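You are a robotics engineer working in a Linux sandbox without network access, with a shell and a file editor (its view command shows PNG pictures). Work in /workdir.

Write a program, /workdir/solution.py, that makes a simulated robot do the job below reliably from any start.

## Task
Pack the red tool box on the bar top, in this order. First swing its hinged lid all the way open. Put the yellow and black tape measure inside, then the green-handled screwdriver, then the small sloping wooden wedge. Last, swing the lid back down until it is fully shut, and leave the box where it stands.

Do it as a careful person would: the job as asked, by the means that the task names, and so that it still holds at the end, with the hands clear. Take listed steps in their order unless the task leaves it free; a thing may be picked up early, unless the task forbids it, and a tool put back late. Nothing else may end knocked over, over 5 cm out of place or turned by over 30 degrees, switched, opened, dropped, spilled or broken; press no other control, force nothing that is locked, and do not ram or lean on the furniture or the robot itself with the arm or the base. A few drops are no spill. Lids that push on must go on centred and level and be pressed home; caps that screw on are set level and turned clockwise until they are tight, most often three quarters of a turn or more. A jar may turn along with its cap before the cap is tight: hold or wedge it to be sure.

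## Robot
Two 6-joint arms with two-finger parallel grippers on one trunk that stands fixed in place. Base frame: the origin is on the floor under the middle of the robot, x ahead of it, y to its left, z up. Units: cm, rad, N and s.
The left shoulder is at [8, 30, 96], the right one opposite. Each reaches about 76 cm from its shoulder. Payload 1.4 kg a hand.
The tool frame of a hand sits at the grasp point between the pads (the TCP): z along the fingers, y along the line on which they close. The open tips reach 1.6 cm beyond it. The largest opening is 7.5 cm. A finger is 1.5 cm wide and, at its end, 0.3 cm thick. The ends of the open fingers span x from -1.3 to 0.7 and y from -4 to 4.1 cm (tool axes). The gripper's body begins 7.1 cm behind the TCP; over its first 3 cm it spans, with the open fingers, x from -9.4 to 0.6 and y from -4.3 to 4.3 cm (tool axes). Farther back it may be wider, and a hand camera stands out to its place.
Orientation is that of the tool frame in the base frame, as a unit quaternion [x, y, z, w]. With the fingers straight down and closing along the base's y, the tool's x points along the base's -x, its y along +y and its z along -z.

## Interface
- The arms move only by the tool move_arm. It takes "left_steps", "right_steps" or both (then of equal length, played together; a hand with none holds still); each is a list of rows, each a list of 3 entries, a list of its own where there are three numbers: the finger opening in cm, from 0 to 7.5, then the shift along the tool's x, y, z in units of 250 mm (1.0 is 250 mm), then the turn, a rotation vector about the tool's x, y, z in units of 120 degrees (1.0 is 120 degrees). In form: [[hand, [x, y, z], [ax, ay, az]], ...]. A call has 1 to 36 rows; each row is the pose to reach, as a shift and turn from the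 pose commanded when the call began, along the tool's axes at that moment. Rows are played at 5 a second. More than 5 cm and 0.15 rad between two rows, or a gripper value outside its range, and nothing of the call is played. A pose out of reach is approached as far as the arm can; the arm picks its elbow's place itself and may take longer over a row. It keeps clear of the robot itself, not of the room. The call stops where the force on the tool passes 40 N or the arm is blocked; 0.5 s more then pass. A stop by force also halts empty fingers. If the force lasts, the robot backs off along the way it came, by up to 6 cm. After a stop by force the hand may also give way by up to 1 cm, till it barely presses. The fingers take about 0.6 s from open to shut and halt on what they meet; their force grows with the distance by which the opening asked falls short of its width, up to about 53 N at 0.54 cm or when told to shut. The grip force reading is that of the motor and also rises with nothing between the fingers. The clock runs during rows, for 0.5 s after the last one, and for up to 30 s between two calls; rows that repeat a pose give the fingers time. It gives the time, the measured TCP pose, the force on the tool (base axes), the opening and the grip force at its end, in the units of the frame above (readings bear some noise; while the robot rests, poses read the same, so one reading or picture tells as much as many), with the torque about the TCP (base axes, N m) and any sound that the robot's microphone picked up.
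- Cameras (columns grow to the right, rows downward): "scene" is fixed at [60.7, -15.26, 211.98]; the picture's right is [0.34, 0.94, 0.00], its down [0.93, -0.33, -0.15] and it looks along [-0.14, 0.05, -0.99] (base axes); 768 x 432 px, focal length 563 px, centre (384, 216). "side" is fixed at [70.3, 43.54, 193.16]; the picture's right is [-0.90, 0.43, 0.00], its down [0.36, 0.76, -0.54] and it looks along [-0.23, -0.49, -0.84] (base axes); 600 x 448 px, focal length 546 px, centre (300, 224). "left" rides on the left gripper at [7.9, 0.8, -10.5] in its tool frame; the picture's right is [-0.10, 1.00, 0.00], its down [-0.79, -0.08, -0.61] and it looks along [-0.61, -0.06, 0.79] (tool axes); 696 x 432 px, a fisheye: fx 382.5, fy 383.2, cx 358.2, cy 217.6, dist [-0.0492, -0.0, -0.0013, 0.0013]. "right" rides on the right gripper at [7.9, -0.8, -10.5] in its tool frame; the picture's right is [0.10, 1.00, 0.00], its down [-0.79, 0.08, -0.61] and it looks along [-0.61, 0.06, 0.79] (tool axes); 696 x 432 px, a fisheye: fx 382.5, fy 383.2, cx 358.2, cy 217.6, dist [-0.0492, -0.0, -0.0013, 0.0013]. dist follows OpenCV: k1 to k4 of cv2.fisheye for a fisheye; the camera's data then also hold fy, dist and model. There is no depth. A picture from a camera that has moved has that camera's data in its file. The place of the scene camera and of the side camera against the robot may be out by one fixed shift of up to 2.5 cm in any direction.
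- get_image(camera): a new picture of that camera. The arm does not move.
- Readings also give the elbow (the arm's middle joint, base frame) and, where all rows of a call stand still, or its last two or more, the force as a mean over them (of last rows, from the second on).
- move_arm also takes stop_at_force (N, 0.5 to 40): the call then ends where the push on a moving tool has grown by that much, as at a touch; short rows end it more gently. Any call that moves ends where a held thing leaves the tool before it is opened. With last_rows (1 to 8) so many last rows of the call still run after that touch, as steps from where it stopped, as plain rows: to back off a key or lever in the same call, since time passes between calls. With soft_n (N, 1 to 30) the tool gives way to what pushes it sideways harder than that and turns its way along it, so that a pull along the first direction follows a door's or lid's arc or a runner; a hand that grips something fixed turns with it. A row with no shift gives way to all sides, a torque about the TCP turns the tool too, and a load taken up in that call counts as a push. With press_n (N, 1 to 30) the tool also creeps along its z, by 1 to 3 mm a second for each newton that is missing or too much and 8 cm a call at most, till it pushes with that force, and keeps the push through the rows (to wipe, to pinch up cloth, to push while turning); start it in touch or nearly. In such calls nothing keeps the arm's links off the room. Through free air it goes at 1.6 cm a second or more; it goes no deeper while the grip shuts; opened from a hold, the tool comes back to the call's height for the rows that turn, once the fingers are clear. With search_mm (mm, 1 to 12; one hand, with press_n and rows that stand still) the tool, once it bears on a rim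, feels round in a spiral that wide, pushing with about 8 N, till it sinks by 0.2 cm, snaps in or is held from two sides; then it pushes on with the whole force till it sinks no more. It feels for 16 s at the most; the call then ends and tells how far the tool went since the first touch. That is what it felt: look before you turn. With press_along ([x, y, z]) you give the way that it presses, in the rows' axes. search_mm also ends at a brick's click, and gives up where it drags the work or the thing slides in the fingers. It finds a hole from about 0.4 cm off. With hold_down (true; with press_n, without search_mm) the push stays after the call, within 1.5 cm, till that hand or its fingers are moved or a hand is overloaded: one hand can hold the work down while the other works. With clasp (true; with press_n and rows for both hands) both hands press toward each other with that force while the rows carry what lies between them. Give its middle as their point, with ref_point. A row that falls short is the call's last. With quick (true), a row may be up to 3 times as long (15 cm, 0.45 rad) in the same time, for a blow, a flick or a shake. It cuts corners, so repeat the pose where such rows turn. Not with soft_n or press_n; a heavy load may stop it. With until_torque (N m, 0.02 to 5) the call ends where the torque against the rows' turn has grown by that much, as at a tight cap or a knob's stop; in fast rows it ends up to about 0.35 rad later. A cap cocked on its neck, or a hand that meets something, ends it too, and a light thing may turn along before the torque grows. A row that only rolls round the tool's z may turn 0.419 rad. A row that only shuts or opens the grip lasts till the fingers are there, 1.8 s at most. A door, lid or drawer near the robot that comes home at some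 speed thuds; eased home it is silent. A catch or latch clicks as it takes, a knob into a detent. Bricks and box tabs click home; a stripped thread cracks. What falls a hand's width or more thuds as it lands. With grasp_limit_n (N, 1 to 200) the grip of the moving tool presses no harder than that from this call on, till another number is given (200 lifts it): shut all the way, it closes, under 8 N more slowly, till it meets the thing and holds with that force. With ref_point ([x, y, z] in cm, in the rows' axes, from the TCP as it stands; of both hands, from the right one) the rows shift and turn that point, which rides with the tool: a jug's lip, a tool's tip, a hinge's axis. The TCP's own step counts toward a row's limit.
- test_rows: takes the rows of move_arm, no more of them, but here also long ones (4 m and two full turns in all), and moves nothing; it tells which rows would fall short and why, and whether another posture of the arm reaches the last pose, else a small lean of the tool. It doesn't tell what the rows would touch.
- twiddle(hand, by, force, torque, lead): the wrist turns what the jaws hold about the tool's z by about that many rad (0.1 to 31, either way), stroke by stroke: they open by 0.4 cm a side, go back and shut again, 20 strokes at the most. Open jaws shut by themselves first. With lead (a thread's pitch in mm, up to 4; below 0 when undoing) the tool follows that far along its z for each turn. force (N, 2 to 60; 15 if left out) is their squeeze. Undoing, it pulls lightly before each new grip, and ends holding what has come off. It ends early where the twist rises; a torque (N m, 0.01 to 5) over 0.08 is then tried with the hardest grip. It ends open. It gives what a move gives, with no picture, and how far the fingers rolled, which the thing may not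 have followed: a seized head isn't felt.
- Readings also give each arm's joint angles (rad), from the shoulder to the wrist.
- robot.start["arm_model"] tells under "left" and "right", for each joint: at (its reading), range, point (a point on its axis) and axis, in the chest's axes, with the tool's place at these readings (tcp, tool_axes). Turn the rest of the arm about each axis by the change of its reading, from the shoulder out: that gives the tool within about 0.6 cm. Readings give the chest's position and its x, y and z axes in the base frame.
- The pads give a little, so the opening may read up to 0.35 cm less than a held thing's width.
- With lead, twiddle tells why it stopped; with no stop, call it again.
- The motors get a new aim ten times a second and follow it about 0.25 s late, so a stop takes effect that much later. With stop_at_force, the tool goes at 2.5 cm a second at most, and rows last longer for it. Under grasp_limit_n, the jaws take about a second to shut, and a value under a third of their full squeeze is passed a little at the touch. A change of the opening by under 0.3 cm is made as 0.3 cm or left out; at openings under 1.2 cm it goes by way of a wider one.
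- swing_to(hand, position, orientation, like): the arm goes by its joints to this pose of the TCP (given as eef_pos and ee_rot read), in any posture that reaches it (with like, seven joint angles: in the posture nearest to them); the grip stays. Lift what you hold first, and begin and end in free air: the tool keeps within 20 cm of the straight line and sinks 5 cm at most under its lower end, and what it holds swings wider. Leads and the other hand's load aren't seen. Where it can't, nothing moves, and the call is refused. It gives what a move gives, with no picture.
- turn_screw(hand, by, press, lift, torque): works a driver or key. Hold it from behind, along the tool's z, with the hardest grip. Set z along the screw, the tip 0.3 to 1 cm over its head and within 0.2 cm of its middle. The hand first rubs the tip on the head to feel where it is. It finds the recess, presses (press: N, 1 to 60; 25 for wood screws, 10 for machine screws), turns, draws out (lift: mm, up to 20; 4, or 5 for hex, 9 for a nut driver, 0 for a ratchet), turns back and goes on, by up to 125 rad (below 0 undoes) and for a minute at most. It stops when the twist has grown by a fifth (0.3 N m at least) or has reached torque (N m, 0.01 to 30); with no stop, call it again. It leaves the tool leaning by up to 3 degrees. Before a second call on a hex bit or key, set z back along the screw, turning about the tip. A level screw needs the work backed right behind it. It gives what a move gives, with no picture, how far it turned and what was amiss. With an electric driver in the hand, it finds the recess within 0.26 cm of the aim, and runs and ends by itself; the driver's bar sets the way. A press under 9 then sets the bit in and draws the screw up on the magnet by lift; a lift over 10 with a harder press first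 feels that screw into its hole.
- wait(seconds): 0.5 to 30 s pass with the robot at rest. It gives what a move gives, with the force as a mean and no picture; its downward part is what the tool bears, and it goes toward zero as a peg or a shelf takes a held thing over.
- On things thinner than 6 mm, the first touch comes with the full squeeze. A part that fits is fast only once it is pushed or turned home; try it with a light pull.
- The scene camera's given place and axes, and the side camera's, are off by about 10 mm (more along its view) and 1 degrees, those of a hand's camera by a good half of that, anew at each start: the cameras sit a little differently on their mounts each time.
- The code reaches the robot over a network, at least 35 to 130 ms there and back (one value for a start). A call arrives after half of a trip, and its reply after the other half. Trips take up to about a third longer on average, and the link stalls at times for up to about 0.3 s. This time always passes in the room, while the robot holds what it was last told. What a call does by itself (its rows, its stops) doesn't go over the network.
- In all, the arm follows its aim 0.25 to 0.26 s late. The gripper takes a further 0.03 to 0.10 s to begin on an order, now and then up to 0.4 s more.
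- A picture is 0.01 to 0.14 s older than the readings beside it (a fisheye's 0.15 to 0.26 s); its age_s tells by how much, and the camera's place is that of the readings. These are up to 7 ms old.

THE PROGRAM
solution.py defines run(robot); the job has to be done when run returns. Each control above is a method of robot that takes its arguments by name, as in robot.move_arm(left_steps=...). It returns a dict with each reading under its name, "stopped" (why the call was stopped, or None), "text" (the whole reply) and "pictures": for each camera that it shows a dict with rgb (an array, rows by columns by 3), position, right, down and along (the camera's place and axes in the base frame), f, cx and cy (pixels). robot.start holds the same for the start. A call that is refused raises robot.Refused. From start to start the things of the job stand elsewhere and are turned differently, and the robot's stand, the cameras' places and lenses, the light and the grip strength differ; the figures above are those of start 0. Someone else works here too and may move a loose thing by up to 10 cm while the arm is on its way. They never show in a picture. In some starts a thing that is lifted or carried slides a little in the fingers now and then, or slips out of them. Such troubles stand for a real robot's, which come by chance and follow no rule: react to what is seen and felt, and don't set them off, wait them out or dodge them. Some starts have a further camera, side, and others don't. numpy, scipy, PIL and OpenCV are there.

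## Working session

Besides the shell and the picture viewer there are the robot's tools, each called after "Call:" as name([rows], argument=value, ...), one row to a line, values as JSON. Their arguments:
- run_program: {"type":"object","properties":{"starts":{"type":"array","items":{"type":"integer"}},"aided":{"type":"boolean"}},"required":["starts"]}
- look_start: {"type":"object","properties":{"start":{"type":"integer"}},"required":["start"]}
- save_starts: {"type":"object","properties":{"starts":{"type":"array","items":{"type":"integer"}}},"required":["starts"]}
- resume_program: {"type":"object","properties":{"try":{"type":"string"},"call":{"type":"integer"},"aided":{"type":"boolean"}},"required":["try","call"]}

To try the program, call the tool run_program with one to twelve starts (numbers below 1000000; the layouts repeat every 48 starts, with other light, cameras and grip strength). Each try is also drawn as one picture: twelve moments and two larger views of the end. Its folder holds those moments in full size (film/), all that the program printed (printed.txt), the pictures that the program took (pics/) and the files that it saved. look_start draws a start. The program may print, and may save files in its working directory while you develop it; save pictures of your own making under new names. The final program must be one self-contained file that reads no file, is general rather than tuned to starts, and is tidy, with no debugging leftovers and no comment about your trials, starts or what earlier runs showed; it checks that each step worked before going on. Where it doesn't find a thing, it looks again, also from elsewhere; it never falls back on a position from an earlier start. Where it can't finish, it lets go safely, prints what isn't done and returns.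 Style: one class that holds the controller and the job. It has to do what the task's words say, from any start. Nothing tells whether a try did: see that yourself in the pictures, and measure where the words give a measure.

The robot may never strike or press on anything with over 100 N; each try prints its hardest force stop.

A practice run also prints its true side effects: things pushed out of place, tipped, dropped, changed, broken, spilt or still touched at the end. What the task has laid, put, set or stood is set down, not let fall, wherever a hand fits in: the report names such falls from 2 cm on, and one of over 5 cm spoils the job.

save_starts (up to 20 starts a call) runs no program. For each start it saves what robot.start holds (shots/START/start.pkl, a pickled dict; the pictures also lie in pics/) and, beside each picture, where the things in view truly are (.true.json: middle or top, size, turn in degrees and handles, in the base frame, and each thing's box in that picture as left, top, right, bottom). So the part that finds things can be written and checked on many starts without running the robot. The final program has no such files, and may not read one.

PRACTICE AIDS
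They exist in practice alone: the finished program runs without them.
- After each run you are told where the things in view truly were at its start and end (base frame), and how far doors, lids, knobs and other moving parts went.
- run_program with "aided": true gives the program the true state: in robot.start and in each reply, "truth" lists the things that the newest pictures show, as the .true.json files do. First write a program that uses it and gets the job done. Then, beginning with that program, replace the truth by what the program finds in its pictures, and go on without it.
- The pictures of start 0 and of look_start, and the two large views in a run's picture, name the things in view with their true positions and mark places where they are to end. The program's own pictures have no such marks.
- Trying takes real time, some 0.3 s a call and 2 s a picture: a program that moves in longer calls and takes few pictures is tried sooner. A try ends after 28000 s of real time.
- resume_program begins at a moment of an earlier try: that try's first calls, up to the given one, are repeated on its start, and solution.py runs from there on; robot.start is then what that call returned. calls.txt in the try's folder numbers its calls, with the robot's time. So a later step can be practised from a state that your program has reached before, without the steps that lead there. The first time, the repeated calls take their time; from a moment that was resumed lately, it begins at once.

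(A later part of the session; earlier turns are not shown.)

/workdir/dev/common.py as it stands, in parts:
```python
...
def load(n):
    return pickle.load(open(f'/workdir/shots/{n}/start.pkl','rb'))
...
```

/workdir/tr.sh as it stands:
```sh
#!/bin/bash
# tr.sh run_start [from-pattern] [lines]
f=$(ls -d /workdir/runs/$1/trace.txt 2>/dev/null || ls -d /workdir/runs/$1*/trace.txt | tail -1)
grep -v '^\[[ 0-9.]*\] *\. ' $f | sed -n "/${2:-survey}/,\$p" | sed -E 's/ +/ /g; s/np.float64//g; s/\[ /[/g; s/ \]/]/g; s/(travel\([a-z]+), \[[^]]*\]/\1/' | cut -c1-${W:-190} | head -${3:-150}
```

```bash
cd /workdir; cat ll.sh; cat mkresume.py; cat src/zz_resume.py; sed -n '/pack(tape/,$p' runs/025_start4026/trace.txt | sed -n '8,30p' | cut -c1-200; cat src/b_model.py
```

```text
for t in "$@"; do echo -n "$t: "; W=300 ./tr.sh $t '> lower_lip' 60 | sed '/< leave_lip/q' | grep -E 'slide|click' | sed -E 's/.*click.*/CLICK/; s/.*slide\(left, <\[[^]]*\] z\[[^]]*\]>, ([0-9.]+).*miss \[([^ ]+) ([^ ]+) ([^ ]+).*lid ([^ ]+) box.*/\1:y\3,lid\5/' | tr '\n' ' '; echo; done
#!/usr/bin/env python
# mkresume.py tag picture 'code' : solution.py that goes on from the moment of that picture
import sys,pickle,base64,subprocess,glob,zlib
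tag,i,code=sys.argv[1],int(sys.argv[2]),sys.argv[3]
d=pickle.load(open('/workdir/runs/%s/log.pkl'%tag,'rb'));e=d['log'][i]
lens={k:{a:(b if a!='rgb' else b.shape) for a,b in p.items()} for k,p in d['start']['pictures'].items()}
start={k:v for k,v in d['start'].items() if k!='pictures' and k!='truth'}
blob=base64.b64encode(zlib.compress(pickle.dumps((lens,start,e['state'],e['truth'])))).decode()
open('/workdir/src/zz_resume.py','w').write('''

import base64 as _b64, zlib as _z
_plain = run
def _go(self):
    arm_l, arm_r = self.arms
    tape, driver, wedge = self.things
    R = self.robot
%s
def run(robot):
    lens, start, s, truth = _pickle.loads(_z.decompress(_b64.b64decode(%r)))
    start['pictures'] = {k: dict(p, rgb=np.zeros(p['rgb'], 'u1')) for k, p in lens.items()}
    class Rob:
        def __getattr__(self, k): return start if k == 'start' else getattr(robot, k)
    init = Packer.__init__
    def begin(P, R):
        init(P, R); R.truth = truth
        P.box, P.lid, P.fixed = s['box'], s['lid'], dict(s['fixed'])
        for t in P.things: vars(t).update(s['things'][t.name])
        for a in P.arms:
            vars(a).update(s['arms'][a.name]); a.held = next((t for t in P.things if t.name == a.held), None)
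    Packer.__init__, Packer.run = begin, _go
    _plain(Rob())
'''%('\n'.join('    '+l for l in code.splitlines()),blob))
subprocess.run(['/workdir/build.sh','z_debug.py','zz_resume.py']);print('call',e['call'])


import base64 as _b64, zlib as _z
_plain = run
def _go(self):
    arm_l, arm_r = self.arms
    tape, driver, wedge = self.things
    R = self.robot
    
    arm=arm_l
    self.restart(arm)
    self.sight(self.look(arm), tape)
    print("tape", tape.pose[:3,3], R.truth["tape measure"]["centre"], R.truth["tape measure"]["yaw"])
    self.grip(arm,0)
    c=tape.pose[:3,3]
    facing=aim(0,35)@shift(-0.2,0,-TIP)
    top=shift(c[0],c[1],lowest(tape.pose,tape)+4.6)@facing
    self.travel(arm,self.joints(arm,shift(0,0,4)@top)); self.settle(arm)
    self.sight(self.look(arm), tape)
    c=tape.pose[:3,3]
    top=shift(c[0],c[1],lowest(tape.pose,tape)+4.6)@facing
    self.slide(arm, shift(0,0,1)@top);self.settle(arm)
    for f in (3,6,10):
        self.slide(arm, top, 0.7, [0,0,-f]); self.look(arm)
        print(f, "pressed", self.tool(arm)[:3,3]-top[:3,3], R.last["left_wrist_force"], R.truth["tape measure"]["centre"], R.truth["tape measure"]["yaw"])
        top=shift(-2.5,0,0)@top
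        self.slide(arm, top, 0.7, [-0.5*f,0,-f]); self.look(arm)
        print(f, "dragged", self.tool(arm)[:3,3]-top[:3,3], R.last["left_wrist_force"], R.truth["tape measure"]["centre"], R.truth["tape measure"]["yaw"])
    self.slide(arm, shift(0,0,5)@top, 1, [0,0,0])
def run(robot):
    lens, start, s, truth = _pickle.loads(_z.decompress(_b64.b64decode('eJzNWnlYU8faZwmbokCl7mLqdUFFJCAIKMxRrFEpKLSiKBhCciAJkIQsLO4t7p5qLcdarXUpttYNtdaK1TqxrbW4grbuCxbE8oFCtSD22vrN2bJC4Lt/fM89jw85Z+admd/7e5eZ8x6X8jZWBTjQl/8i0p9w0UpwJU5St+5qlVauk6uUJNFTqc9RFwaKJCoNHpijz9bJxRqNuJAkPEUaXKJSanUavURHFpOECy1JEm5KKSNSTMY6LCdjHNPJlWQi6R/rGOu8nJS5ES5SXaEap4Y4ZYSTq1cxvc6E43gyPj5+2it00X9iHXRk+uqY3gt8S4UPvo3HMuirp4F6nL9QjpGom3DRyDNlOlLmKvOgVpN1NV+rBxr9fa+hb7uU1AK90xb3fttqgQN70aN5UlW+0s7g1Jwz/3y1oBYQt2UOqndrYdfB/ouJ4ycgs7Q4W6XMtDN69N3Bru9uPAKxXfdPdd96BNQUbbu493IjM9oxgxRii0tpnQgnSQF6KmCQoadC9JTFPrmIM3GRlhQCuPDxBpnmEOGsyUwn4w45xjk4xzqvJPUcB5aWax8Ww2cYtv77Zv+Uy9GGLZvRdXx2J/mc1TD6xDCvE3DNupqnA680ArLFVfTxWzNhp/hcMefqyWrfOjCyZdPd4pVHQdi+6FlzD1eDzvHpEzb+u8SPqsHLPX9ciUs/BNJ3XhvTGF5HLy0bJcTyf+f4o9jMk4RQF8dmCPuUQT3lP2OeeFK5ti1lecyK/Pf9H3c7FbQHsj6z1Kgs88vizlFJ8Wzk+BlyrQwvxEmTycpvD6p4mDZRJqDMVebEmIuXjWf8361FAzBEYxcvoOtkZ60lcN/ff470BPgy9OK4+MpGIHK71CfhVlbnrKUv7s1L6l4H7lDOzzsKK35NQsbvrLXmxf7sFvVJNaDGnll/GNI/gv9ma52N/Wl346dfWVlLK5daZ8X2ld6ljupyXTIOG7i8PqEscAZGpSrfoXgnrfXtVE+nkSufwH2XKaavcop0Llfxr6iQdcvhjaY/pyWvqAGaF151xw4+6mSumgIXDQjPvACGUxRuroUlH0Y6xi17aLTW4iOcfShraQzmmSrbOlOdCgVUrkJEGhzjZjNE6ikK3bQ6lVqNS8l4gqfDC3Tk7O+dHBwk2SpJViQ/KDCoCxUaIhzPECGuI/lzQ4ICw8YE8IMjAsNDAvjh4YFjIlI5GZFGpUMiaFQQEhEEBgXwR1EPSJD6CWYF8zXIaUQZKo0ER9JIQkDLRVBSnAz6p1NpcvU4Mx8zkYCeJ4QVydTIEXCNKF8u1cki+WMDQ03t3OxGBRQquVLHFyszs3EtC5FGJQgJpydFGgUGhYVS9xEhoRT40LAwDj6nYHa6Kh8NFggCUVcIPUoQHBwoEKR2of3IlqZRiKcIAcNTqEmKJWqUDVPBRqYYUSuqBIHBrHRQoHE6c6qoSRi2mZk4mTa4MnWYyBKwrW2wRVMjGGNLFo0/dOwYE1mslia2xqI+E11ByGEkMlyr43PRywJnZgjgR4RRwBkRcQGNYC6rNPMnNYB1CoF1A9eamoqSCO3EpJALWcLT3JXJVNJfiEWXXO8Spd4lxKJ+mf9AWOorxJIGpvg3f78eJ7qaOTUtDNTpcVf+2PNSCJqYCYVQVqw7qVj8lxCkMV044W3t4fRQeJza0DdvEcIGaq+4cBHtQ0wLTnS39HdanoMshMtoWAuEYFtZQv1yvzKceM3W+VHA+7E6elmFgJn6PjaBwKhlVOL0nn8/yl47ybQ65oBWRMsKwWNq7YQGIXjRPYnXu1hvVB0nzGKD4XQYs1Mgcrlp5q1EJJdcx4luFmFiaQJD1O+I95ThyAT9aY5wwtM8XhgibW2QxrUYbeBjEzvM2GcsMONYUMXc4ISXVSgxA1jOhYBkrcAxgxM92ogrMzN4W0cXSsGsDxCv2cYYYwgdZ+vTLNttGaL67eeXbvZChhjdd/upvHIzQ3Q1izvWEsz5XGgwWWI5oti/BXmdZQTS8ku55Yw32GxOX7NwpGRpvByNRphGeix82EbOsttGDscJD7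EmR8ScCtAeJRNRG5WTmAvD7HOjvul3CNG071l4btpGc5qWBZ+btXsl5a+Tx2w6NgHR5LG35EDvK0KYO3zV+hV9xTja8hHnOKeEgbd3ZC/eqxgh5j7szH5hvyk0ONha7Chd1r0XmrHw15qSomFtQ6Zbwc77x8M/SUSru6smbRi+6gPLGQB7Yy17a+nUjAUiutXALmJaDaFUU+7BocR6cxpyljR402kqhZ4A43PdUX+rqXCyRNhR97CJyCeaf0DdrYy/Y5FDacdhuicUMrkLi6LcE/koFsR4I9Mdk08HN+q+RzUOFGKDaLEp7OjFbGvUHRqwEOvJIscJnrhAbnQnW4eATWYobbNvB+5kaST7ozvqNiYboxx7w9ha9bRm3Zrce0JQwKVSkyu7arPRaZXWcjVz4YSzTqK23n8qKeYThQY/mtqBKAZ0KlW2yDzgoDFvLT0/fN62fh5GPAxKrhU0vgqc8vtuPyFk8TDdHEqu1cQvrpeFUHF2g5bL33Qh4tU1LxRfl9xEqit8izQUk7X+kx4ovh45HzxW543iK+Bgy9UgEnGg946bOUCOy279d0eWrNo6pgz2Y8pgP6ba6R6WwNqznZhiU73BeO4IYlosY8oQdZmGhGIqkIq8UsuYMkRdZ2OvJ7O1IfUa2g0nYB5OMH/2b33wkb/8Z+HUweiOuo3hxMkZNzGLAwnE3/pY5NpCmjmqrNksjmTPmRjayaQlQxS7bRr8omiT4LIX1pEDi6ipX9y2XNHYagr0DL/peaIbpR0C0jNvUc7pqoK2XoNjeSvol7mlAQ+U3n27NoDbvMrbW67eg06Xyz5WRgYBWJLWu9v96di8izl9ll69B74pv3bZFckdnvPpWuksLQg4PmtE1IUWsKLkrSH1Min8/qggb0CeGk4sfn3d768aQWRz+Gh1ShLmYPdqYl60nVEqImU8lJMk4myxhiwmZd6WFT+Zr229L8a9bsSWbl95zsHIFUiKcMmQF6D3RSphONpTmajtk15bXwt6YnOfRwpqQc7DYTP/deYIHF/Y5VCB+wxsyTGnpDffqQUef6Vv8fuhFi57DLqVbz4KvvKdob+S521I2vR3D35KDhiT8fk36yd9BxMHnzgw7lwjvHMx2S9lrbxTKsvW2kMY9VuRU/WCJ3DnuZV9dyedh61V7646f+w8GKIOU68cNA7DPirznqu9Cn9Qg9JnC2tAizYXzi6uhSNDv3gtMn0GtnFhTu6uz1eBu5cTwb6tj+DC7Z++EfbxQ1h2uKTVZwjeKYR6tAtqcrR0OcNUhnJTZWRocZ22DZ9yZcoDQbytfafePSoB4iXLdQ+IZDjP1XVF+tF8sHblZs/tI0ggfV1w8nzo50BVkDJ0759b2PpSuliL26k5zHkg+qVH3GewuyZ36e2sSlg4vme3P578xLiPm0qNK+XKTLNzrgtzuG1/wvaUZwquuXb0e3olLt17diWk6zclFXDG+5uUrxW1gi9/ih27ekILoKtw81sAXdGNOc8WVawP4i45Kr2yzQqV0Qu0Qy/d/+R2GezLK9dOGFoH3yPX5S9ZUw2rhtzZtzOUj91M63Nmws1G4Nrr/PtXfL6GxcmnPHTzDsC0E03Fvh/8AB/OeMK7cD8DLtlesy1/RzUkROH1IybXgS3OMwsXVww2dCo0eVq8A5inX5FfrPZqgPLy471b5hfBotiILbWn7wEv16LieFEUljzky61IEYj1yEmJe9EIAr68doy/dRs81LNX6q9TJ2Dz4ve3XPzmHuxf9fy6wm8XVD893LO8awP0efp6855zczvlrAQvUyXOtmO03kvOp+16oxI2e3TL2nS5Av7rqG/Ovs2twO9hjwZxQAvwjQvx3b6+BaS8Kv76gBtrNDeJKidHrJTamVddtmR4v6oKuHn+NL1SWwnHSlLih5a2gk+nV6Q1T2oBxccaVwV/2QLK1iXtvSY5xzm7XGwvguxr3I7POueLCzucs4n9ptEErZ5tfhmgMjxbSsabfzZQTHR0cGh/mSm9Hi46kpkAKg5Ehdyc8jbsH55z9+wJObi26b2HPnO1QBXs3BBRMx8UyIBXf3IzvYxiaptTcpEarUhL9Jr+GYhe3X+1U3YlKPRY57mz726aSsUMNFThT/0Zif7EuDPw/ZgdQZFgd2J7dCpm21VzGlV87VkJ30IRn/awAiaW+S2vT2gF9HcS5EbMqec54HIEPaXIkTqqsglAkdbmAqawuvTj31/dKPoWeDQdGqBzr4MHhpD1Lbur4QFR9MwdlXxMX37z+P9cbQTRIalhoqijIOfdvNX7fzwIFCsiPni8vx4aYlJu/3ZHAnIvfi5cdboalm6YNTc1oA78cjZiXProIQb7LsU4gCKzA5Ab/3CMyxzbAJ3P3ejTNJqEavW0P3XD74ED5I2QgL/GYx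U+Dxb+4/sJfDD+jR9rXjaCDyVba7rLlsDf3hww58HpCYbJgwSSboPvwZcX3IjvDhbDI2e7L2sMb4AfHySvEdWdi32F0q6pKl9t29bctxKGfi79ed/hCjjSZ9egam0r0HiGNpduaAFdy3dPLOv/HDxZUzoA3GJNpbc7ZfCNypKYuEq46LPHg0aPq4RfZEmP/R3fCt7fde2gdkcLeLzkrM/Gcc/B64pV70S7VDJTLrQ7pX1F2/HRok5MaYx061/riGdQrkFTxuv1hKtOhjZUZvf31InVOD8HF2v1GubzBk+tanO3NjmGbMyLlL1OZ2GV+6KrK+c3AuKR7lLcghSQVeg3uy47Dmv48JzD2vmNcPdrGx7tQnLb7/6c5xEyAapBTtqBkigsYWeLIPrYCKh68ctvUz5IhSu6Xl/zEh0rB0/N2z/8ViePla5qsSQLnQhXE25ypUhGZXKUy7pqJRo8X6qR5+EaOqNVdODkTw88mPWD5DGQ9PjnRGjCTTCxOrciC6SDr19O3FMfMw0rX5Y7sl/CTbjoUtHXZ5Dc/ZNeR2vdMqH6SK/DXaMjDcGbT/YvvSeHhVXK1oH35oKmu+nvPUW6VPXGz5SVdU4XxXUEcrXiBm0edJrApZl4p8CfG7JiHfldPai8NPDgzEf34aGkeeNDBiWC2Ts+mhz5eApWdEsBkh/dB81XtCpKbtmtf1cO3DMZBt2P8amsCcFSHny4+NTgSVCtr3TedCcRvFN1PuwfBL61142gcT/9B+CZ9xJPqojARy8nfOroT/uUUpyDk1YdhKsEHT80TNkTS3Rly4bs/0UQYnMvsBVZN8q6TMGSFk1oYMrZhhFsgRubx9a1xdTRKw9JEi46vUaJfo3VHiGoZ99bwX3mjdussOqiluexxV4sIYCdnc8BSS5kq+bOSlU+OubNYYghPLQyvU5EnU8t6+ecAE6XD2Mn622jTNHgSH0bsGhWPEFtNIQ4toSKjT/CVrWTGlgueFr5fJYxPifVny3vYz5ced+5UIyAGpJZoDydPBsBcSC6ZKhUVLVZLZrPzJGUxkKexeqoeIlAUJDdOVuZ4JqaTFCnG5gJAFfnxmbVMiUHhaMTKzOJ42UMB9SfBapwdqKqGelVtICCh55iHRQu3EAjumQtU2kwousp0ai0Wr4MF0v51iFPY21PwIQ8lkVuGMehSjrCrmJEHsYh53Ey7A2HPNyhA+SzWBczIu+ilitxvinGabTmjSaEUzhKgx2sZzMiHMp1eXIIfTkZGiFXu7WDcIcVQm8JMjOu4UtVKg2f/pplxGnbZUI7yZONGyNpMyezntBEyzBFJo51Gymx4hm1BBu4imZ2XjsFf8Vz49pYe7MqXjiaDVH8xY1IWmo9Gae+Bx2UMpXKTG+zNjMHYhfFIvqwaYiLUnOFY7nOiBCrWGYV5mq1Ro3hz2wZDzZaJypGm6XW2hipweKttfExTzFW1myjzywHEaw/ja1l00xb2sWxNGJjjUHUkXacUoBT00o7G1sZtQN/csHHaeeZIy9A7piu0umycYudxqLDcqeJY6czCDjWEri8aZZdX+f2FuNNEKOrMbtOZYbbya7TOdu/vd8cuKue6CWVa2X5Yq0MgdTqxBodP12v06mU5jq0K2OpjjG7JnA373D7lfXGGfOMdUEbUdPGyRnMfOdsPwTZLZHzyHa3ROOXZ4YBHgozlJCVWXyJ2EJns1ZLLaczO4DQEPEW62gzkm2N1pfbEo03/syN0Whs3HNGm2NrtPgv2KEJyeaQnfWEF5v9EDo6A9KR9LYT9QHcukcxk8uzb7I+YAjlIE1htxkb80wkuJMHlyoSdzA02zvX2BjFVHO3ONdM4hicyCKyNiL33P65JtkiuyBGfFm9EX38fGoL04iZBMPZs20BS9OyPAuxgZzaCQYWmDVDQs74JtGrDJl2HRh26MAd6x5toXsgetVIx9tKPYpFlENYKBjPpVIBh3pGhK3vGr+2Gm/CuANw532Xy1UJ7HcfBq0/SjisITJUeo1O1rax2pXpyF7xN9tJOLb2mu5g7dH/L/YapdfryMD/BWkkjWM=')))
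    start['pictures'] = {k: dict(p, rgb=np.zeros(p['rgb'], 'u1')) for k, p in lens.items()}
    class Rob:
        def __getattr__(self, k): return start if k == 'start' else getattr(robot, k)
    init = Packer.__init__
    def begin(P, R):
        init(P, R); R.truth = truth
        P.box, P.lid, P.fixed = s['box'], s['lid'], dict(s['fixed'])
        for t in P.things: vars(t).update(s['things'][t.name])
        for a in P.arms:
            vars(a).update(s['arms'][a.name]); a.held = next((t for t in P.things if t.name == a.held), None)
    Packer.__init__, Packer.run = begin, _go
    _plain(Rob())
[ 68  136.7]     = landings(right, tape measure, arr(22, 4, 4), 7.50, 5) -> n=110 [17.52 18.03 18.17]  
[ 68  136.7]   < plan -> move(left drag[-15.5  -18.87] cost 11.5)  (5s cpu)
[ 68  136.7]   > drag(left, tape measure, n=1 [3.34])
[ 69  143.3]       . left 4 w 4.30 F [-2.  -1.8 -3.1] pos [ 29.29  34.85 110.52]
[ 69  143.3]     = grip(left, 4.26) -> None miss [-0.1  -0.1  -0.25  0.   -0.01 -0.  ] w 4.30 
[ 70  146.8]       . left 15 w 4.30 F [-6.5 -3.7 -2.5] pos [60.2  59.62 98.22]
[ 70  146.8]     = travel(left, [-0.47  0.91  0.68  0.74  1.73  0.18]) -> True miss [-0.1  -0.01  0.18 -0.   -0.01 -0.  ] w 4.30 
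[ 71  146.8]       picture 22 left
[ 71  146.8]       = sight(view, tape measure) -> True <[59.98 59.97 92.1 ] z[-0.01 -0.01  1.  ]> yaw -69 s0.88 | err [0.18 0.37 0.4 ] 1 deg 
[ 71  146.8]     = confirm(left, tape measure) -> True  
[ 72  148.8]       . left 5 w 4.30 F [3.5 1.4 0.8] pos [59.49 59.47 96.15]
[ 72  148.8]     = slide(left, <[59.38 59.56 96.99] z[ 0.59  0.49 -0.65]>) -> True miss [-0.26 -0.14 -0.13  0.   -0.   -0.  ] w 4.30 
[ 72  148.8]     = settle(left, 0.30) -> True miss [-0.26 -0.14 -0.13  0.   -0.   -0.  ] w 4.30 
[ 73  151.7]       . left 12 w 4.30 F [4.4 2.3 5.5] pos [59.7  59.56 95.18]
[ 73  151.7]     = slide(left, <[59.38 59.56 95.49] z[ 0.59  0.49 -0.65]>, 0.70, [0, 0, -5]) -> True miss [ 0.22 -0.03  0.01  0.    0.01  0.  ] w 4.30 
[ 74  158.7]       . left 32 w 4.30 F [4.2 1.9 0.7] pos [41.35 39.25 91.92]
[ 74  158.7]     = slide(left, <[43.88 40.68 95.49] z[ 0.59  0.49 -0.65]>, 0.90, [-1.59 -1.93 -5.  ]) -> True miss [-4.27 -0.39 -0.55  0.01 -0.15 -0.06] w 4.30 
[ 75  162.0]       . left 13 w 4.30 F [ 0.3  0.  -2.2] pos [44.07 40.37 99.84]
[ 75  162.0]     = rise(left, 5, [0. 0. 0.]) -> True  
[ 76  163.7]       . left 4 w 7.50 F [ 2.9 -0.5  0.1] pos [ 44.05  40.4  100.19]
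[ 76  163.7]     = grip(left, 7.50) -> None miss [ 0.09  0.1   0.27 -0.    0.01  0.  ] w 7.50 
[ 76  163.7]   < drag -> None  
[ 76  163.7]   > locate(tape measure)
# ---------------------------------------------------------------- the box and the things


def rounded(length, width, radius, height):
    """Points round a rectangle of these half sizes with round corners."""
    arc = np.linspace(0, np.pi / 2, 5)
    corner = np.c_[length - radius * (1 - np.cos(arc)), width - radius * (1 - np.sin(arc)), np.full(5, height)]
    return np.vstack([corner * signs for signs in grid((1, -1), (1, -1), (1,))])


def turned(count, *rings):
    """Points on circles about the z axis, each given as radius and height."""
    arc = np.linspace(0, 2 * np.pi, count, endpoint=False)
    return np.array([(radius * np.cos(a), radius * np.sin(a), height) for radius, height in rings for a in arc])


def beads(points, radius):
    return np.c_[points, np.full(len(points), radius)]


TOP = 89.5                       # height of the bar top
FLOOR = 0.4                      # of the box's floor over it
RIM = 12.4
HINGE = np.array([0, -10.6, RIM])
AJAR, FULLY_OPEN = 16, 105       # degrees; when it is ajar, one hand passes the lid to the other
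PRESS = 5                        # N with which the fingertips bear on a thing to drag it
LID_MOMENT, LID_BALANCE = 72, 67     # N cm of its weight about the hinge at most, and degrees at which it has none
LID = solid(np.vstack([rounded(20.3, 10.45, 1.65, 12.6)] + [
    rounded(20.3 - inset, 10.45 - inset, 1.65 - 0.6 * inset, 16.87 + 1.22 * np.sin(arc))
    for arc in np.linspace(0, np.pi / 2, 5) for inset in [0.29 + 1.76 * (1 - np.cos(arc))]]))
BODY = solid(np.vstack([rounded(20.25, 10.43, 1.6, RIM), rounded(19.56, 9.85, 1.6, 0.35), rounded(19.16, 9.45, 1.2, 0)]))
PLAIN_GRASPS = grid(range(-55, 56, 11), (0, 1), (0,), (0,), (0,))
CUBE = solid(grid((-1, 1), (-1, 1), (-1, 1)))
MOUTH = solid(grid((-19, 19), (-9, 9), (RIM - 0.1, RIM)))
WALLS = [((0, 10.2, 6.2), (20.3, 0.7, 6.2)), ((0, -10, 6.2), (20.3, 0.5, 6.2)),
         ((19.7, 0, 6.2), (0.6, 10.4, 6.2)), ((-19.7, 0, 6.2), (0.6, 10.4, 6.2))]
LID_BLOCKS = [((0, 0.2, 15.3), (20.3, 10.7, 2.8)), ((0, 0, 19.6), (7.5, 1.5, 1.8))]
FINGER = [solid([(0.7, 0, 1.6), (0.7, 0.25, 1.6), (-0.3, 0, 1.6), (0.7, 0.75, -1), (-2, 0, -2), (0.7, 0, -3)]),
          solid([(0.7, 0, -1), (0.7, 0.75, -1), (-2, 0, -2), (0.7, 2.5, -5.2), (0.7, 2.5, -7), (0.7, 0, -7),
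                 (-9.4, 0, -6.5), (-9.4, 2, -6.5)])]


def swung(angle):
    """The lid's pose in the box frame when it is open by so many degrees."""
    return shift(HINGE) @ turn(0, radians(angle)) @ shift(-HINGE)


def new_things():
    """The things to pack, in their order, each about its centre of mass.

    bright and dark: its bodies of its own colour, and black ones; area: the most cm2 of that colour that can show;
    rests: its ways to lie, the usual one first; blocks: its bulk; spare: blocks that the fingers keep off;
    grips: point, leeway along x, closing axis, width, and degrees by which the fingers may be askew."""
    case = np.vstack([turned(16, (radius, -1.55), (radius, 1.55), (radius - 0.6, -2.2), (radius - 0.6, 2.2)) + [x, y, 0]
                      for x, y, radius in ((1.95, 1.02, 2.28), (2.03, -1.39, 2.21), (-2.2, -1.81, 1.84), (-2.39, 1.99, 1.69))])
    tape = Record(name="tape measure", colour="yellow", area=32, pass_mark=0.67, weight=2.0, tippy=(2, 2), corners=case,
                  bright=[solid(turned(24, (3.07, 2.24), (3.07, 2.27))), solid(grid((2.7, 3.08), (-3.6, 3.6), (-1.84, 2.26))),
                          solid(grid((2.7, 3.08), (-3.6, 3.6), (2.07, 2.27))), solid(grid((4.1, 5.3), (0.7, 1.8), (-0.6, 0.6)))],
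                  dark=[solid(case), solid(turned(24, (1.92, 2.4), (1.92, 2.44)))],
                  balls=beads(grid((-2.7, 0, 2.9), (-2.2, 0, 2.2), (-0.8, 0.8)), 1.4),
                  rests=[np.eye(4)] + [turn(axis, way * np.pi / 2) for axis in (0, 1) for way in (1, -1)],
                  grips=[((0, 0, 0.4), 0.4, (0, 1, 0), 7.1, 0), ((0, 0, 0), 1, (0, 0, 1), 4.4, 10)],
                  blocks=[((0.1, 0, 0), (4.1, 3.6, 2.2))], spare=[((4.7, -1.2, 0), (0.6, 3.2, 0.8))])
    handle = turned(12, (1.3, -7.5), (1.3, 0.9), (0.64, 2.55))[:, ::-1]
    driver = Record(name="screwdriver", colour="green", area=26, pass_mark=0.8, weight=0.9, tippy=(0.3, 1), bright=[solid(handle)], dark=[],
                    corners=np.vstack([handle, turned(4, (0.3, 14.5))[:, ::-1]]),
                    balls=np.vstack([beads(grid((-6.3, -4, -1.7, 0.6), (0,), (0,)), 1.3),
                                     beads(grid(np.arange(3.1, 15, 1.85), (0,), (0,)), 0.4)]),
                    rests=[np.eye(4)], grips=[((-2.7, 0, 0), 2.5, (0, 1, 0), 2.6, 34)],
                    blocks=[((-2.5, 0, 0), (5, 1.3, 1.3)), ((8.5, 0, 0), (6, 0.3, 0.3))], spare=[])
    prism = np.array([(x, y, z) for x, z in ((-7.33, -1.67), (3.67, -1.67), (3.67, 3.33)) for y in (-1.8, 1.8)])
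    slope = np.arctan2(5, 11)
    wedge = Record(name="wedge", colour="wood", area=52, pass_mark=0.82, weight=0.6, tippy=(1.5, 1), bright=[solid(prism)], dark=[], corners=prism,
                   balls=beads([(x, y, z) for x, z in ((-6.8, -1.2), (-3.4, -1.2), (0, -1.2), (3.2, -1.2), (3.2, 0.8),
                                                       (3.2, 2.8), (0, 1.2), (-3.4, -0.4)) for y in (-1.3, 1.3)], 0.5),
                   rests=[np.eye(4), turn(0, np.pi / 2), turn(0, -np.pi / 2), turn(1, np.pi + slope), turn(1, np.pi / 2)],
                   grips=[((0.6, 0, 0), 1, (0, 1, 0), 3.6, 16),
                          ((0, 0, 0), 1, (-np.sin(slope / 2), 0, np.cos(slope / 2)), 3.2, 8)],
                   blocks=[((0.9, 0, 0.8), (2.8, 1.8, 2.5)), ((-4.6, 0, -0.5), (2.8, 1.8, 1.2))], spare=[])
    for thing in (tape, driver, wedge):
        thing.pose, thing.carried, thing.packed, thing.spike = None, False, False, None
    driver.spike = grid(np.linspace(3.5, 13, 12), (0,), (0,))
    return [tape, driver, wedge]


def lowest(pose, thing):
    """The height of a thing's lowest point."""
    return (pose[..., 2, :3] @ thing.corners.T).min(-1) + pose[..., 2, 3]


def apart(thing, first, second):
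    """The farthest that a point of a thing goes from one pose to another."""
    return norm(carry(first, thing.corners) - carry(second, thing.corners), axis=1).max()


def level(pose):
    """The upright pose on the bar top that is nearest to a pose."""
    return shift(*pose[:2, 3], TOP) @ turn(2, np.arctan2(pose[1, 0], pose[0, 0]))
```

```bash
cd /workdir; ls runs | tr '\n' ' '; for t in runs/02[2-5]*/trace.txt; do echo -n "$t: "; sed -n '/shut_lid/,$p' $t | sed -n '/lift_lip ->/,$p' | grep -oE 'lid -?[0-9.]+ box \[[^]]*\]' | awk '{gsub(/[\[\],]/,""); if(NR==1){x=$4;y=$5}; d=sqrt(($4-x)^2+($5-y)^2); if (NR>5) printf "%s/%.1f ", $2, d} END{print ""}'; done
```

```text
004_start1 005_start1 006_start1 007_start1 008_start1 009_start10 009_start5 010_start10 010_start14 010_start2 011_start14 012_start14 013_start20 013_start3 014_start50 015_start51 015_start55 015_start57 015_start58 015_start63 015_start74 015_start75 015_start87 015_start90 015_start92 015_start95 016_start0 017_start0 018_start21 018_start47 019_start21 019_start47 020_start0 020_start2 020_start33 020_start4 020_start6 020_start7 021_start1 021_start13 021_start14 021_start15 021_start3 021_start5 022_start1 023_start1 024_start1057 024_start2031 024_start3002 024_start4026 024_start5037 024_start6029 025_start123456 025_start234567 025_start3002 025_start345678 025_start4026 025_start456789 025_start5037 025_start567891 025_start6029 025_start678912 runs/023_start1/trace.txt: 
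runs/024_start1057/trace.txt: 4.3/0.0 -0.0/0.0 -0.0/0.0 -0.0/0.0 -0.0/0.0 -0.0/0.0 -0.0/0.0 
runs/024_start2031/trace.txt: 0.8/0.0 0.6/0.0 0.5/0.0 -0.0/0.0 -0.0/0.0 -0.0/0.0 -0.0/0.0 -0.0/0.0 -0.0/0.0 -0.0/0.0 
runs/024_start3002/trace.txt: 
runs/024_start4026/trace.txt: 4.7/0.0 0.4/0.0 0.5/0.0 0.5/0.0 -0.0/0.0 -0.0/0.0 -0.0/0.0 -0.0/0.0 -0.0/0.0 -0.0/0.0 
runs/024_start5037/trace.txt: -0.0/0.1 -0.0/0.1 -0.0/0.1 -0.0/0.1 -0.0/0.1 -0.0/0.1 -0.0/0.1 
runs/024_start6029/trace.txt: 
runs/025_start123456/trace.txt: 4.4/0.1 -0.0/0.1 -0.0/0.1 -0.0/0.1 -0.0/0.1 -0.0/0.1 -0.0/0.1 
runs/025_start234567/trace.txt: 4.3/0.0 -0.0/0.1 -0.0/0.1 -0.0/0.1 -0.0/0.1 -0.0/0.1 -0.0/0.1 
runs/025_start3002/trace.txt: 2.3/0.0 -0.0/0.0 -0.0/0.0 -0.0/0.0 -0.0/0.0 -0.0/0.0 -0.0/0.0 
runs/025_start345678/trace.txt: 3.0/0.0 -0.0/0.0 -0.0/0.0 -0.0/0.0 -0.0/0.0 -0.0/0.0 -0.0/0.0 
runs/025_start4026/trace.txt: 
runs/025_start456789/trace.txt: 3.8/0.7 1.7/1.0 1.4/1.0 1.4/1.0 1.6/1.0 1.3/1.0 1.3/1.0 1.4/1.0 1.2/1.0 1.1/1.0 1.1/1.0 1.3/1.1 1.1/5.8 -0.0/5.9 -0.0/5.9 -0.0/5.9 -0.0/5.9 -0.0/5.9 
runs/025_start5037/trace.txt: 3.0/0.1 -0.0/0.1 -0.0/0.1 -0.0/0.1 -0.0/0.1 -0.0/0.1 -0.0/0.1 
runs/025_start567891/trace.txt: 3.0/0.0 0.5/0.0 0.5/0.0 -0.0/0.0 -0.0/0.0 -0.0/0.0 -0.0/0.0 -0.0/0.0 -0.0/0.0 -0.0/0.0 
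runs/025_start6029/trace.txt: 2.1/0.0 -0.0/0.0 -0.0/0.0 -0.0/0.0 -0.0/0.0 -0.0/0.0 -0.0/0.0 
runs/025_start678912/trace.txt: 3.0/0.1 -0.0/0.1 -0.0/0.1 -0.0/0.1 -0.0/0.1 -0.0/0.1 -0.0/0.1 
```

```bash
cd /workdir; for t in 025_start5037 025_start6029; do ./tr.sh $t '> drag' 12 | grep -E 'slide|rise'; done
./mkresume.py 025_start4026 21 '
arm=arm_l
self.restart(arm)
T=lambda: (R.truth["tape measure"]["centre"], R.truth["tape measure"]["yaw"])
for opening,tilt,f in ((4.26,50,10),(0,50,5),(0,50,10),(4.26,42,5),(4.26,35,5),(4.26,35,10)):
    self.sight(self.look(arm), tape)
    self.grip(arm,opening)
    facing=aim(40,tilt)@shift(-0.2,0,-TIP)
    c=tape.pose[:3,3]
    top=shift(c[0]+.7,c[1]+.7,lowest(tape.pose,tape)+4.5)@facing
    ok=self.travel(arm,self.joints(arm,shift(0,0,4)@top)); self.settle(arm)
    print("==",opening,tilt,f,ok,T(),arm.q)
    if not ok: continue
    self.sight(self.look(arm), tape)
    c=tape.pose[:3,3]
    top=shift(c[0]+.7,c[1]+.7,lowest(tape.pose,tape)+4.5)@facing
    self.slide(arm, shift(0,0,1.5)@top);self.settle(arm)
    self.slide(arm, top, 0.7, [0,0,-f]); self.look(arm)
    print("pressed", self.tool(arm)[:3,3]-top[:3,3], R.last["left_wrist_force"], T())
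    for k in range(2):
        top=shift(-.8,-.8,0)@top
        self.slide(arm, top, 0.7, [-0.3*f,-.3*f,-f]); self.look(arm)
        print("dragged", self.tool(arm)[:3,3]-top[:3,3], R.last["left_wrist_force"], T())
    self.rise(arm,5,np.zeros(3))
'
```

```text
[73 158.0] = slide(left, <[58.6 29.25 96.42] z[0.53 0.06 -0.85]>) -> True miss [-0.08 0.13 -0.27 -0. -0. -0.] w 4.30 
[74 160.6] = slide(left, <[58.6 29.25 94.92] z[0.53 0.06 -0.85]>, 0.70, [0, 0, -5]) -> True miss [-0.3 0.02 0.5 0. -0.01 0.] w 4.30 
[75 163.8] = slide(left, <[53.16 25. 94.92] z[0.53 0.06 -0.85]>, 0.90, [-1.97 -1.54 -5.]) -> True miss [0.45 0. 0.08 -0.01 0.01 -0.] w 4.32 
[76 166.9] = rise(left, 5, [0. 0. 0.]) -> True 
[75 158.0] = slide(left, <[63.26 35.17 96.89] z[0.66 0. -0.75]>) -> True miss [-0.04 0.06 -0.14 -0. -0. -0.] w 4.30 
[76 160.8] = slide(left, <[63.26 35.17 95.39] z[0.66 0. -0.75]>, 0.70, [0, 0, -5]) -> True miss [-0.25 0.04 0.46 0. -0.02 0.] w 4.30 
[77 164.0] = slide(left, <[57.69 31.52 95.39] z[0.66 0. -0.75]>, 0.90, [-2.09 -1.37 -5.]) -> True miss [0.22 0.17 0. -0. 0.01 0.] w 4.29 
[78 167.3] = rise(left, 5, [0. 0. 0.]) -> True 
call 68
```

Call:
resume_program(try="025_start4026", call=68, aided=true)

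```text
start 4026: the program ran to its end; ended at 203 s after 48 calls; force stops 0; side effects: none; picture: runs/026_start4026/film.png
truly, at the start (base frame, cm): tool box lid middle [62.9, 19.6, 106.2], turned to -0.0 degrees (shut 0.0, open 105.0); tape measure middle [59.8, 59.6, 91.7], turned -69.0 degrees; tool box middle [63.0, 19.5, 95.6], turned -150.0 degrees; cross head screwdriver middle [47.0, -13.8, 90.8], turned 61.0 degrees; pine wedge middle [48.4, 35.8, 92.0], turned 30.0 degrees; cooler door lock middle [40.1, -27.0, 85.1], turned to 0.0 degrees (shut 90.0, open 0.0); mixer bottle middle [58.0, -22.0, 70.4], turned -50.0 degrees; dishwasher start button middle [40.0, 63.0, 81.9], slid to -0.0 (shut 0.0, open 0.2); tape hook middle [58.1, 54.3, 91.7], slid to -0.0 (shut 0.0, open 60.0); drink can middle [62.9, -30.3, 65.4], turned -90.0 degrees; cooler can door middle [42.2, -26.4, 49.4], turned to 0.0 degrees (shut 0.0, open 100.0); tape measure lock middle [62.6, 55.7, 91.7], slid to 0.0 (shut 0.0, open 1.3); cancel button middle [40.0, 72.5, 81.5], slid to -0.0 (shut 0.0, open 0.2); beer bottle middle [61.1, 12.2, 64.9], turned -90.0 degrees
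truly, at the end (base frame, cm): tool box lid middle [71.9, 4.2, 111.2], turned to 105.0 degrees (shut 0.0, open 105.0); tape measure middle [59.9, 59.6, 91.7], turned -69.0 degrees; tool box middle [63.2, 19.3, 95.7], turned -150.0 degrees; cross head screwdriver middle [47.0, -13.8, 90.8], turned 61.0 degrees; pine wedge middle [48.4, 35.8, 92.0], turned 30.0 degrees; tape hook middle [58.1, 54.3, 91.7], slid to -0.0 (shut 0.0, open 60.0); tape measure lock middle [62.6, 55.7, 91.7], slid to 0.0 (shut 0.0, open 1.3); pine lath middle [68.8, 72.5, 89.7], turned -97.0 degrees; dishwasher start button middle [40.0, 63.0, 81.9], slid to -0.0 (shut 0.0, open 0.2); cooler door lock middle [40.1, -27.0, 85.1], turned to 0.0 degrees (shut 90.0, open 0.0); cancel button middle [40.0, 72.5, 81.5], slid to -0.0 (shut 0.0, open 0.2); rinse program button middle [40.0, 77.5, 81.5], slid to -0.0 (shut 0.0, open 0.2); rapid program button middle [40.0, 79.8, 81.5], slid to -0.0 (shut 0.0, open 0.2); plywood drawer case middle [88.5, 72.0, 96.5], turned -88.0 degrees; glass program button middle [40.0, 82.2, 81.5], slid to -0.0 (shut 0.0, open 0.2); eco program button middle [40.0, 84.5, 81.5], slid to -0.0 (shut 0.0, open 0.2)
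truly, parts that move: tool box lid turns from 0 (shut) to 105 (open) degrees: -0 at the start, -0 to 105 on the way, 105 at the end; cooler door lock turns from 90 (shut) to 0 (open) degrees: 0 at the start, 0 to 0 on the way, 0 at the end; dishwasher start button slides from 0 (shut) to 2 (open) mm: -0 at the start, -0 to -0 on the way, -0 at the end; tape hook slides from 0 (shut) to 600 (open) mm: -0 at the start, -0 to -0 on the way, -0 at the end; cooler can door turns from 0 (shut) to 100 (open) degrees: 0 at the start, 0 to 0 on the way, 0 at the end; tape measure lock slides from 0 (shut) to 13 (open) mm: 0 at the start, 0 to 0 on the way, 0 at the end; cancel button slides from 0 (shut) to 2 (open) mm: -0 at the start, -0 to -0 on the way, -0 at the end; half driven screw slides from 0 (shut) to 16 (open) mm: 9.6 at the start, 9.6 to 9.6 on the way, 9.6 at the end
== 4.26 50 10 True ([59.8, 59.6, 91.7], -69.0) [-0.47  0.97  0.59  0.75  1.74  0.18]
pressed [-0.09  0.01  0.06] [2.3, 1.1, 10.0] ([59.9, 59.6, 91.7], -69.0)
dragged [-0.5  -1.03 -0.07] [5.3, 3.5, 12.0] ([59.9, 59.6, 91.7], -69.0)
dragged [-0.49 -1.04 -0.05] [1.8, 1.8, 11.6] ([59.9, 59.6, 91.7], -69.0)
== 0 50 5 True ([59.9, 59.6, 91.7], -69.0) [-0.47  0.88  0.72  0.71  1.74  0.17]
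pressed [ 0.08 -0.17  0.27] [3.8, 2.1, 5.5] ([59.9, 59.6, 91.7], -69.0)
dragged [-0.16 -0.4   0.16] [1.9, 1.0, 6.0] ([59.9, 59.6, 91.7], -69.0)
dragged [-0.16 -0.45  0.14] [5.0, 3.4, 7.4] ([59.9, 59.6, 91.7], -69.0)
== 0 50 10 True ([59.9, 59.6, 91.7], -69.0) [-0.47  0.88  0.71  0.71  1.73  0.18]
pressed [-0.   -0.11  0.1 ] [4.0, 1.9, 9.8] ([59.9, 59.6, 91.7], -69.0)
dragged [-0.77 -0.84  0.04] [3.1, 2.1, 11.7] ([59.9, 59.6, 91.7], -69.0)
dragged [-0.78 -0.93 -0.1 ] [3.3, 1.5, 10.7] ([59.9, 59.6, 91.7], -69.0)
== 4.26 42 5 False ([59.9, 59.6, 91.7], -69.0) [-0.46  0.73  0.93  0.64  1.74  0.19]
== 4.26 35 5 False ([59.9, 59.6, 91.7], -69.0) [-0.46  0.73  0.93  0.64  1.74  0.19]
== 4.26 35 10 False ([59.9, 59.6, 91.7], -69.0) [-0.46  0.73  0.93  0.64  1.74  0.19]
calls 48 clock 203 cpu 6
```

```bash
cd /workdir; sed -n '/pack(tape/,$p' runs/024_start4026/trace.txt | sed -n '8,34p' | sed -E 's/ +/ /g' | cut -c1-200; grep -n "def dragging" -A22 runs/024_start4026/solution.py | cut -c1-170
```

```text
[ 69 138.9] = landings(right, tape measure, arr(22, 4, 4), 7.50, 5) -> n=110 [15.76 17.05 17.74] 
[ 70 138.9] picture 22 left
[ 71 138.9] picture 23 right
[ 71 138.9] < plan -> move(left drag[-16.07 -17.69] cost 18.8) (4s cpu)
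[ 71 138.9] > drag(left, tape measure, <[59.52 59.6 94.47] z[ 0.71 0.4 -0.57]>, <[-16.07 -17.69 0. ] z[0. 0. 1.]>)
[ 72 145.2] . left 4 w 0.00 F [-1.1 -0.8 -1.3] pos [ 29.41 34.87 110.58]
[ 72 145.2] = grip(left, 0) -> None miss [-0.02 -0.08 -0.16 0. -0.01 -0.01] w 0.00 
[ 73 149.9] . left 21 w 0.00 F [-4.8 -3.9 0.4] pos [59.82 59.75 97.9 ]
[ 73 149.9] = travel(left, [-0.59 0.62 1.45 0.14 1.5 1.78]) -> True miss [ 0.12 0.08 0.08 -0. 0. -0. ] w 0.00 
[ 74 149.9] picture 24 left
[ 74 149.9] = sight(view, tape measure) -> True <[59.9 60. 92.24] z[-0.01 -0.01 1. ]> yaw -69 s0.97 | err [0.1 0.4 0.54] 1 deg 
[ 74 149.9] = confirm(left, tape measure) -> True 
[ 75 151.9] . left 5 w 0.00 F [ 7.8 4.8 -0.1] pos [58.93 59.53 95.89]
[ 75 151.9] = slide(left, <[58.62 59.48 96.81] z[ 0.71 0.42 -0.56]>) -> True miss [ 0.11 -0.21 -0.15 0. 0.01 -0. ] w 0.00 
[ 75 151.9] = settle(left, 0.30) -> True miss [ 0.11 -0.21 -0.15 0. 0.01 -0. ] w 0.00 
[ 76 155.5] . left 15 w 0.00 F [-1.9 -1.3 7.6] pos [58.74 59.73 94.79]
[ 76 155.5] = slide(left, <[58.62 59.48 95.31] z[ 0.71 0.42 -0.56]>, 0.70, [0, 0, -5]) -> True miss [0.35 0.08 0.1 0. 0.01 0. ] w 0.00 
[ 77 162.4] . left 32 w 0.00 F [3.4 2.8 3.8] pos [42.65 41.57 94.62]
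[ 77 162.4] = slide(left, <[42.55 41.78 95.31] z[ 0.71 0.42 -0.56]>, 0.90, [-1.68 -1.85 -5. ]) -> True miss [-0.05 -0.4 0.12 0.01 -0.01 -0.01] w 0.00 
[ 78 165.2] . left 11 w 0.00 F [-0.3 0. -3. ] pos [42.86 41.77 99.74]
[ 78 165.2] = slide(left, <[ 42.55 41.78 100.31] z[ 0.71 0.42 -0.56]>, 1.50, [0. 0. 0.]) -> True miss [-0.01 -0.09 0.08 0. 0. 0. ] w 0.00 
[ 79 167.1] . left 4 w 7.50 F [-0.6 0.2 -2.7] pos [42.83 41.76 99.85]
[ 79 167.1] = grip(left, 7.50) -> None miss [-0.02 -0.03 0.17 -0. 0. 0. ] w 7.50 
[ 79 167.1] < drag -> None 
[ 79 167.1] > locate(tape measure)
[ 80 167.1] picture 25 left
[ 80 167.1] = sight(view, tape measure) -> False <[43.83 42.31 92.24] z[-0.01 -0.01 1. ]> yaw -69 s0.67 | err [-0.37 -1.19 0.54] 64 deg 
1356:    def dragging(self, arm, thing, drags):
1357-        """For drags with the shut fingertips pressed on a thing: the tool's first poses, the costs and the moves.
1358-
1359-        A drag is a row of the way along x and y, and of the fingers' heading, tilt and roll."""
1360-        x, y, heading, tilt, roll = np.clip(drags, [-20, -20, -120, 0, -180], [20, 20, 120, 55, 180]).T
1361-        faces = solid(carry(thing.pose, thing.corners)).faces
1362-        faces = faces[faces[:, 2] > 0.1]
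1363-        top = thing.pose[:3, 3] - [0, 0, (faces @ thing.pose[:, 3] / faces[:, 2]).max()]
1364-        starts, moves = shift(top) @ aim(heading, tilt, roll) @ shift(-0.2, 0, -TIP), shift(x, y, 0)
1365-        costs = sum(self.strain(arm, tools, shift(0, 0, 4) @ tools, opening=0, ignore=("arm", thing.name))
1366-                    for tools in (starts, moves @ starts))
1367-        return Record(starts=starts, moves=moves, costs=0.4 * costs + 0.08 * np.hypot(x, y) + (tilt / 45) ** 2)
1368-
1369-    def plan(self, thing):
1370-        """The next move for a thing: into the box, or else to a spot from which that goes better."""
1371-        stowing = {arm.name: self.stowing(arm, thing) for arm in self.arms}
1372-        sway, here = np.array([10, 0, 0.4, 0.4, 0.4]), inv(level(thing.pose))
1373-
1374-        def finish(arm, grasps, moves=np.eye(4)):
1375-            return self.taking(arm, thing, grasps, moves) + stowing[arm.name](grasps)
1376-
1377-        def best(rate, samples, spread, rounds):
1378-            values, costs = climb(self.random, rate, samples, spread, rounds, 16, 10)
```

```bash
cd /workdir; ls runs/026_start4026/pics | head -30; python - <<'E'
import pickle,cv2,numpy as np
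d=pickle.load(open('runs/026_start4026/log.pkl','rb'))
ims=[cv2.imdecode(e['p']['rgb'],1)[...,::-1] for e in d['log']]
cv2.imwrite('dev/c.jpg',np.vstack([np.hstack([ims[2],ims[4]]),np.hstack([ims[7],ims[9]])]))
E
```

```text
087_left.json
087_left.png
089_left.json
089_left.png
093_left.json
093_left.png
097_left.json
097_left.png
099_left.json
099_left.png
101_left.json
101_left.png
104_left.json
104_left.png
108_left.json
108_left.png
113_left.json
113_left.png
115_left.json
115_left.png
117_left.json
117_left.png
119_left.json
119_left.png
124_left.json
124_left.png
129_left.json
129_left.png
131_left.json
131_left.png
```

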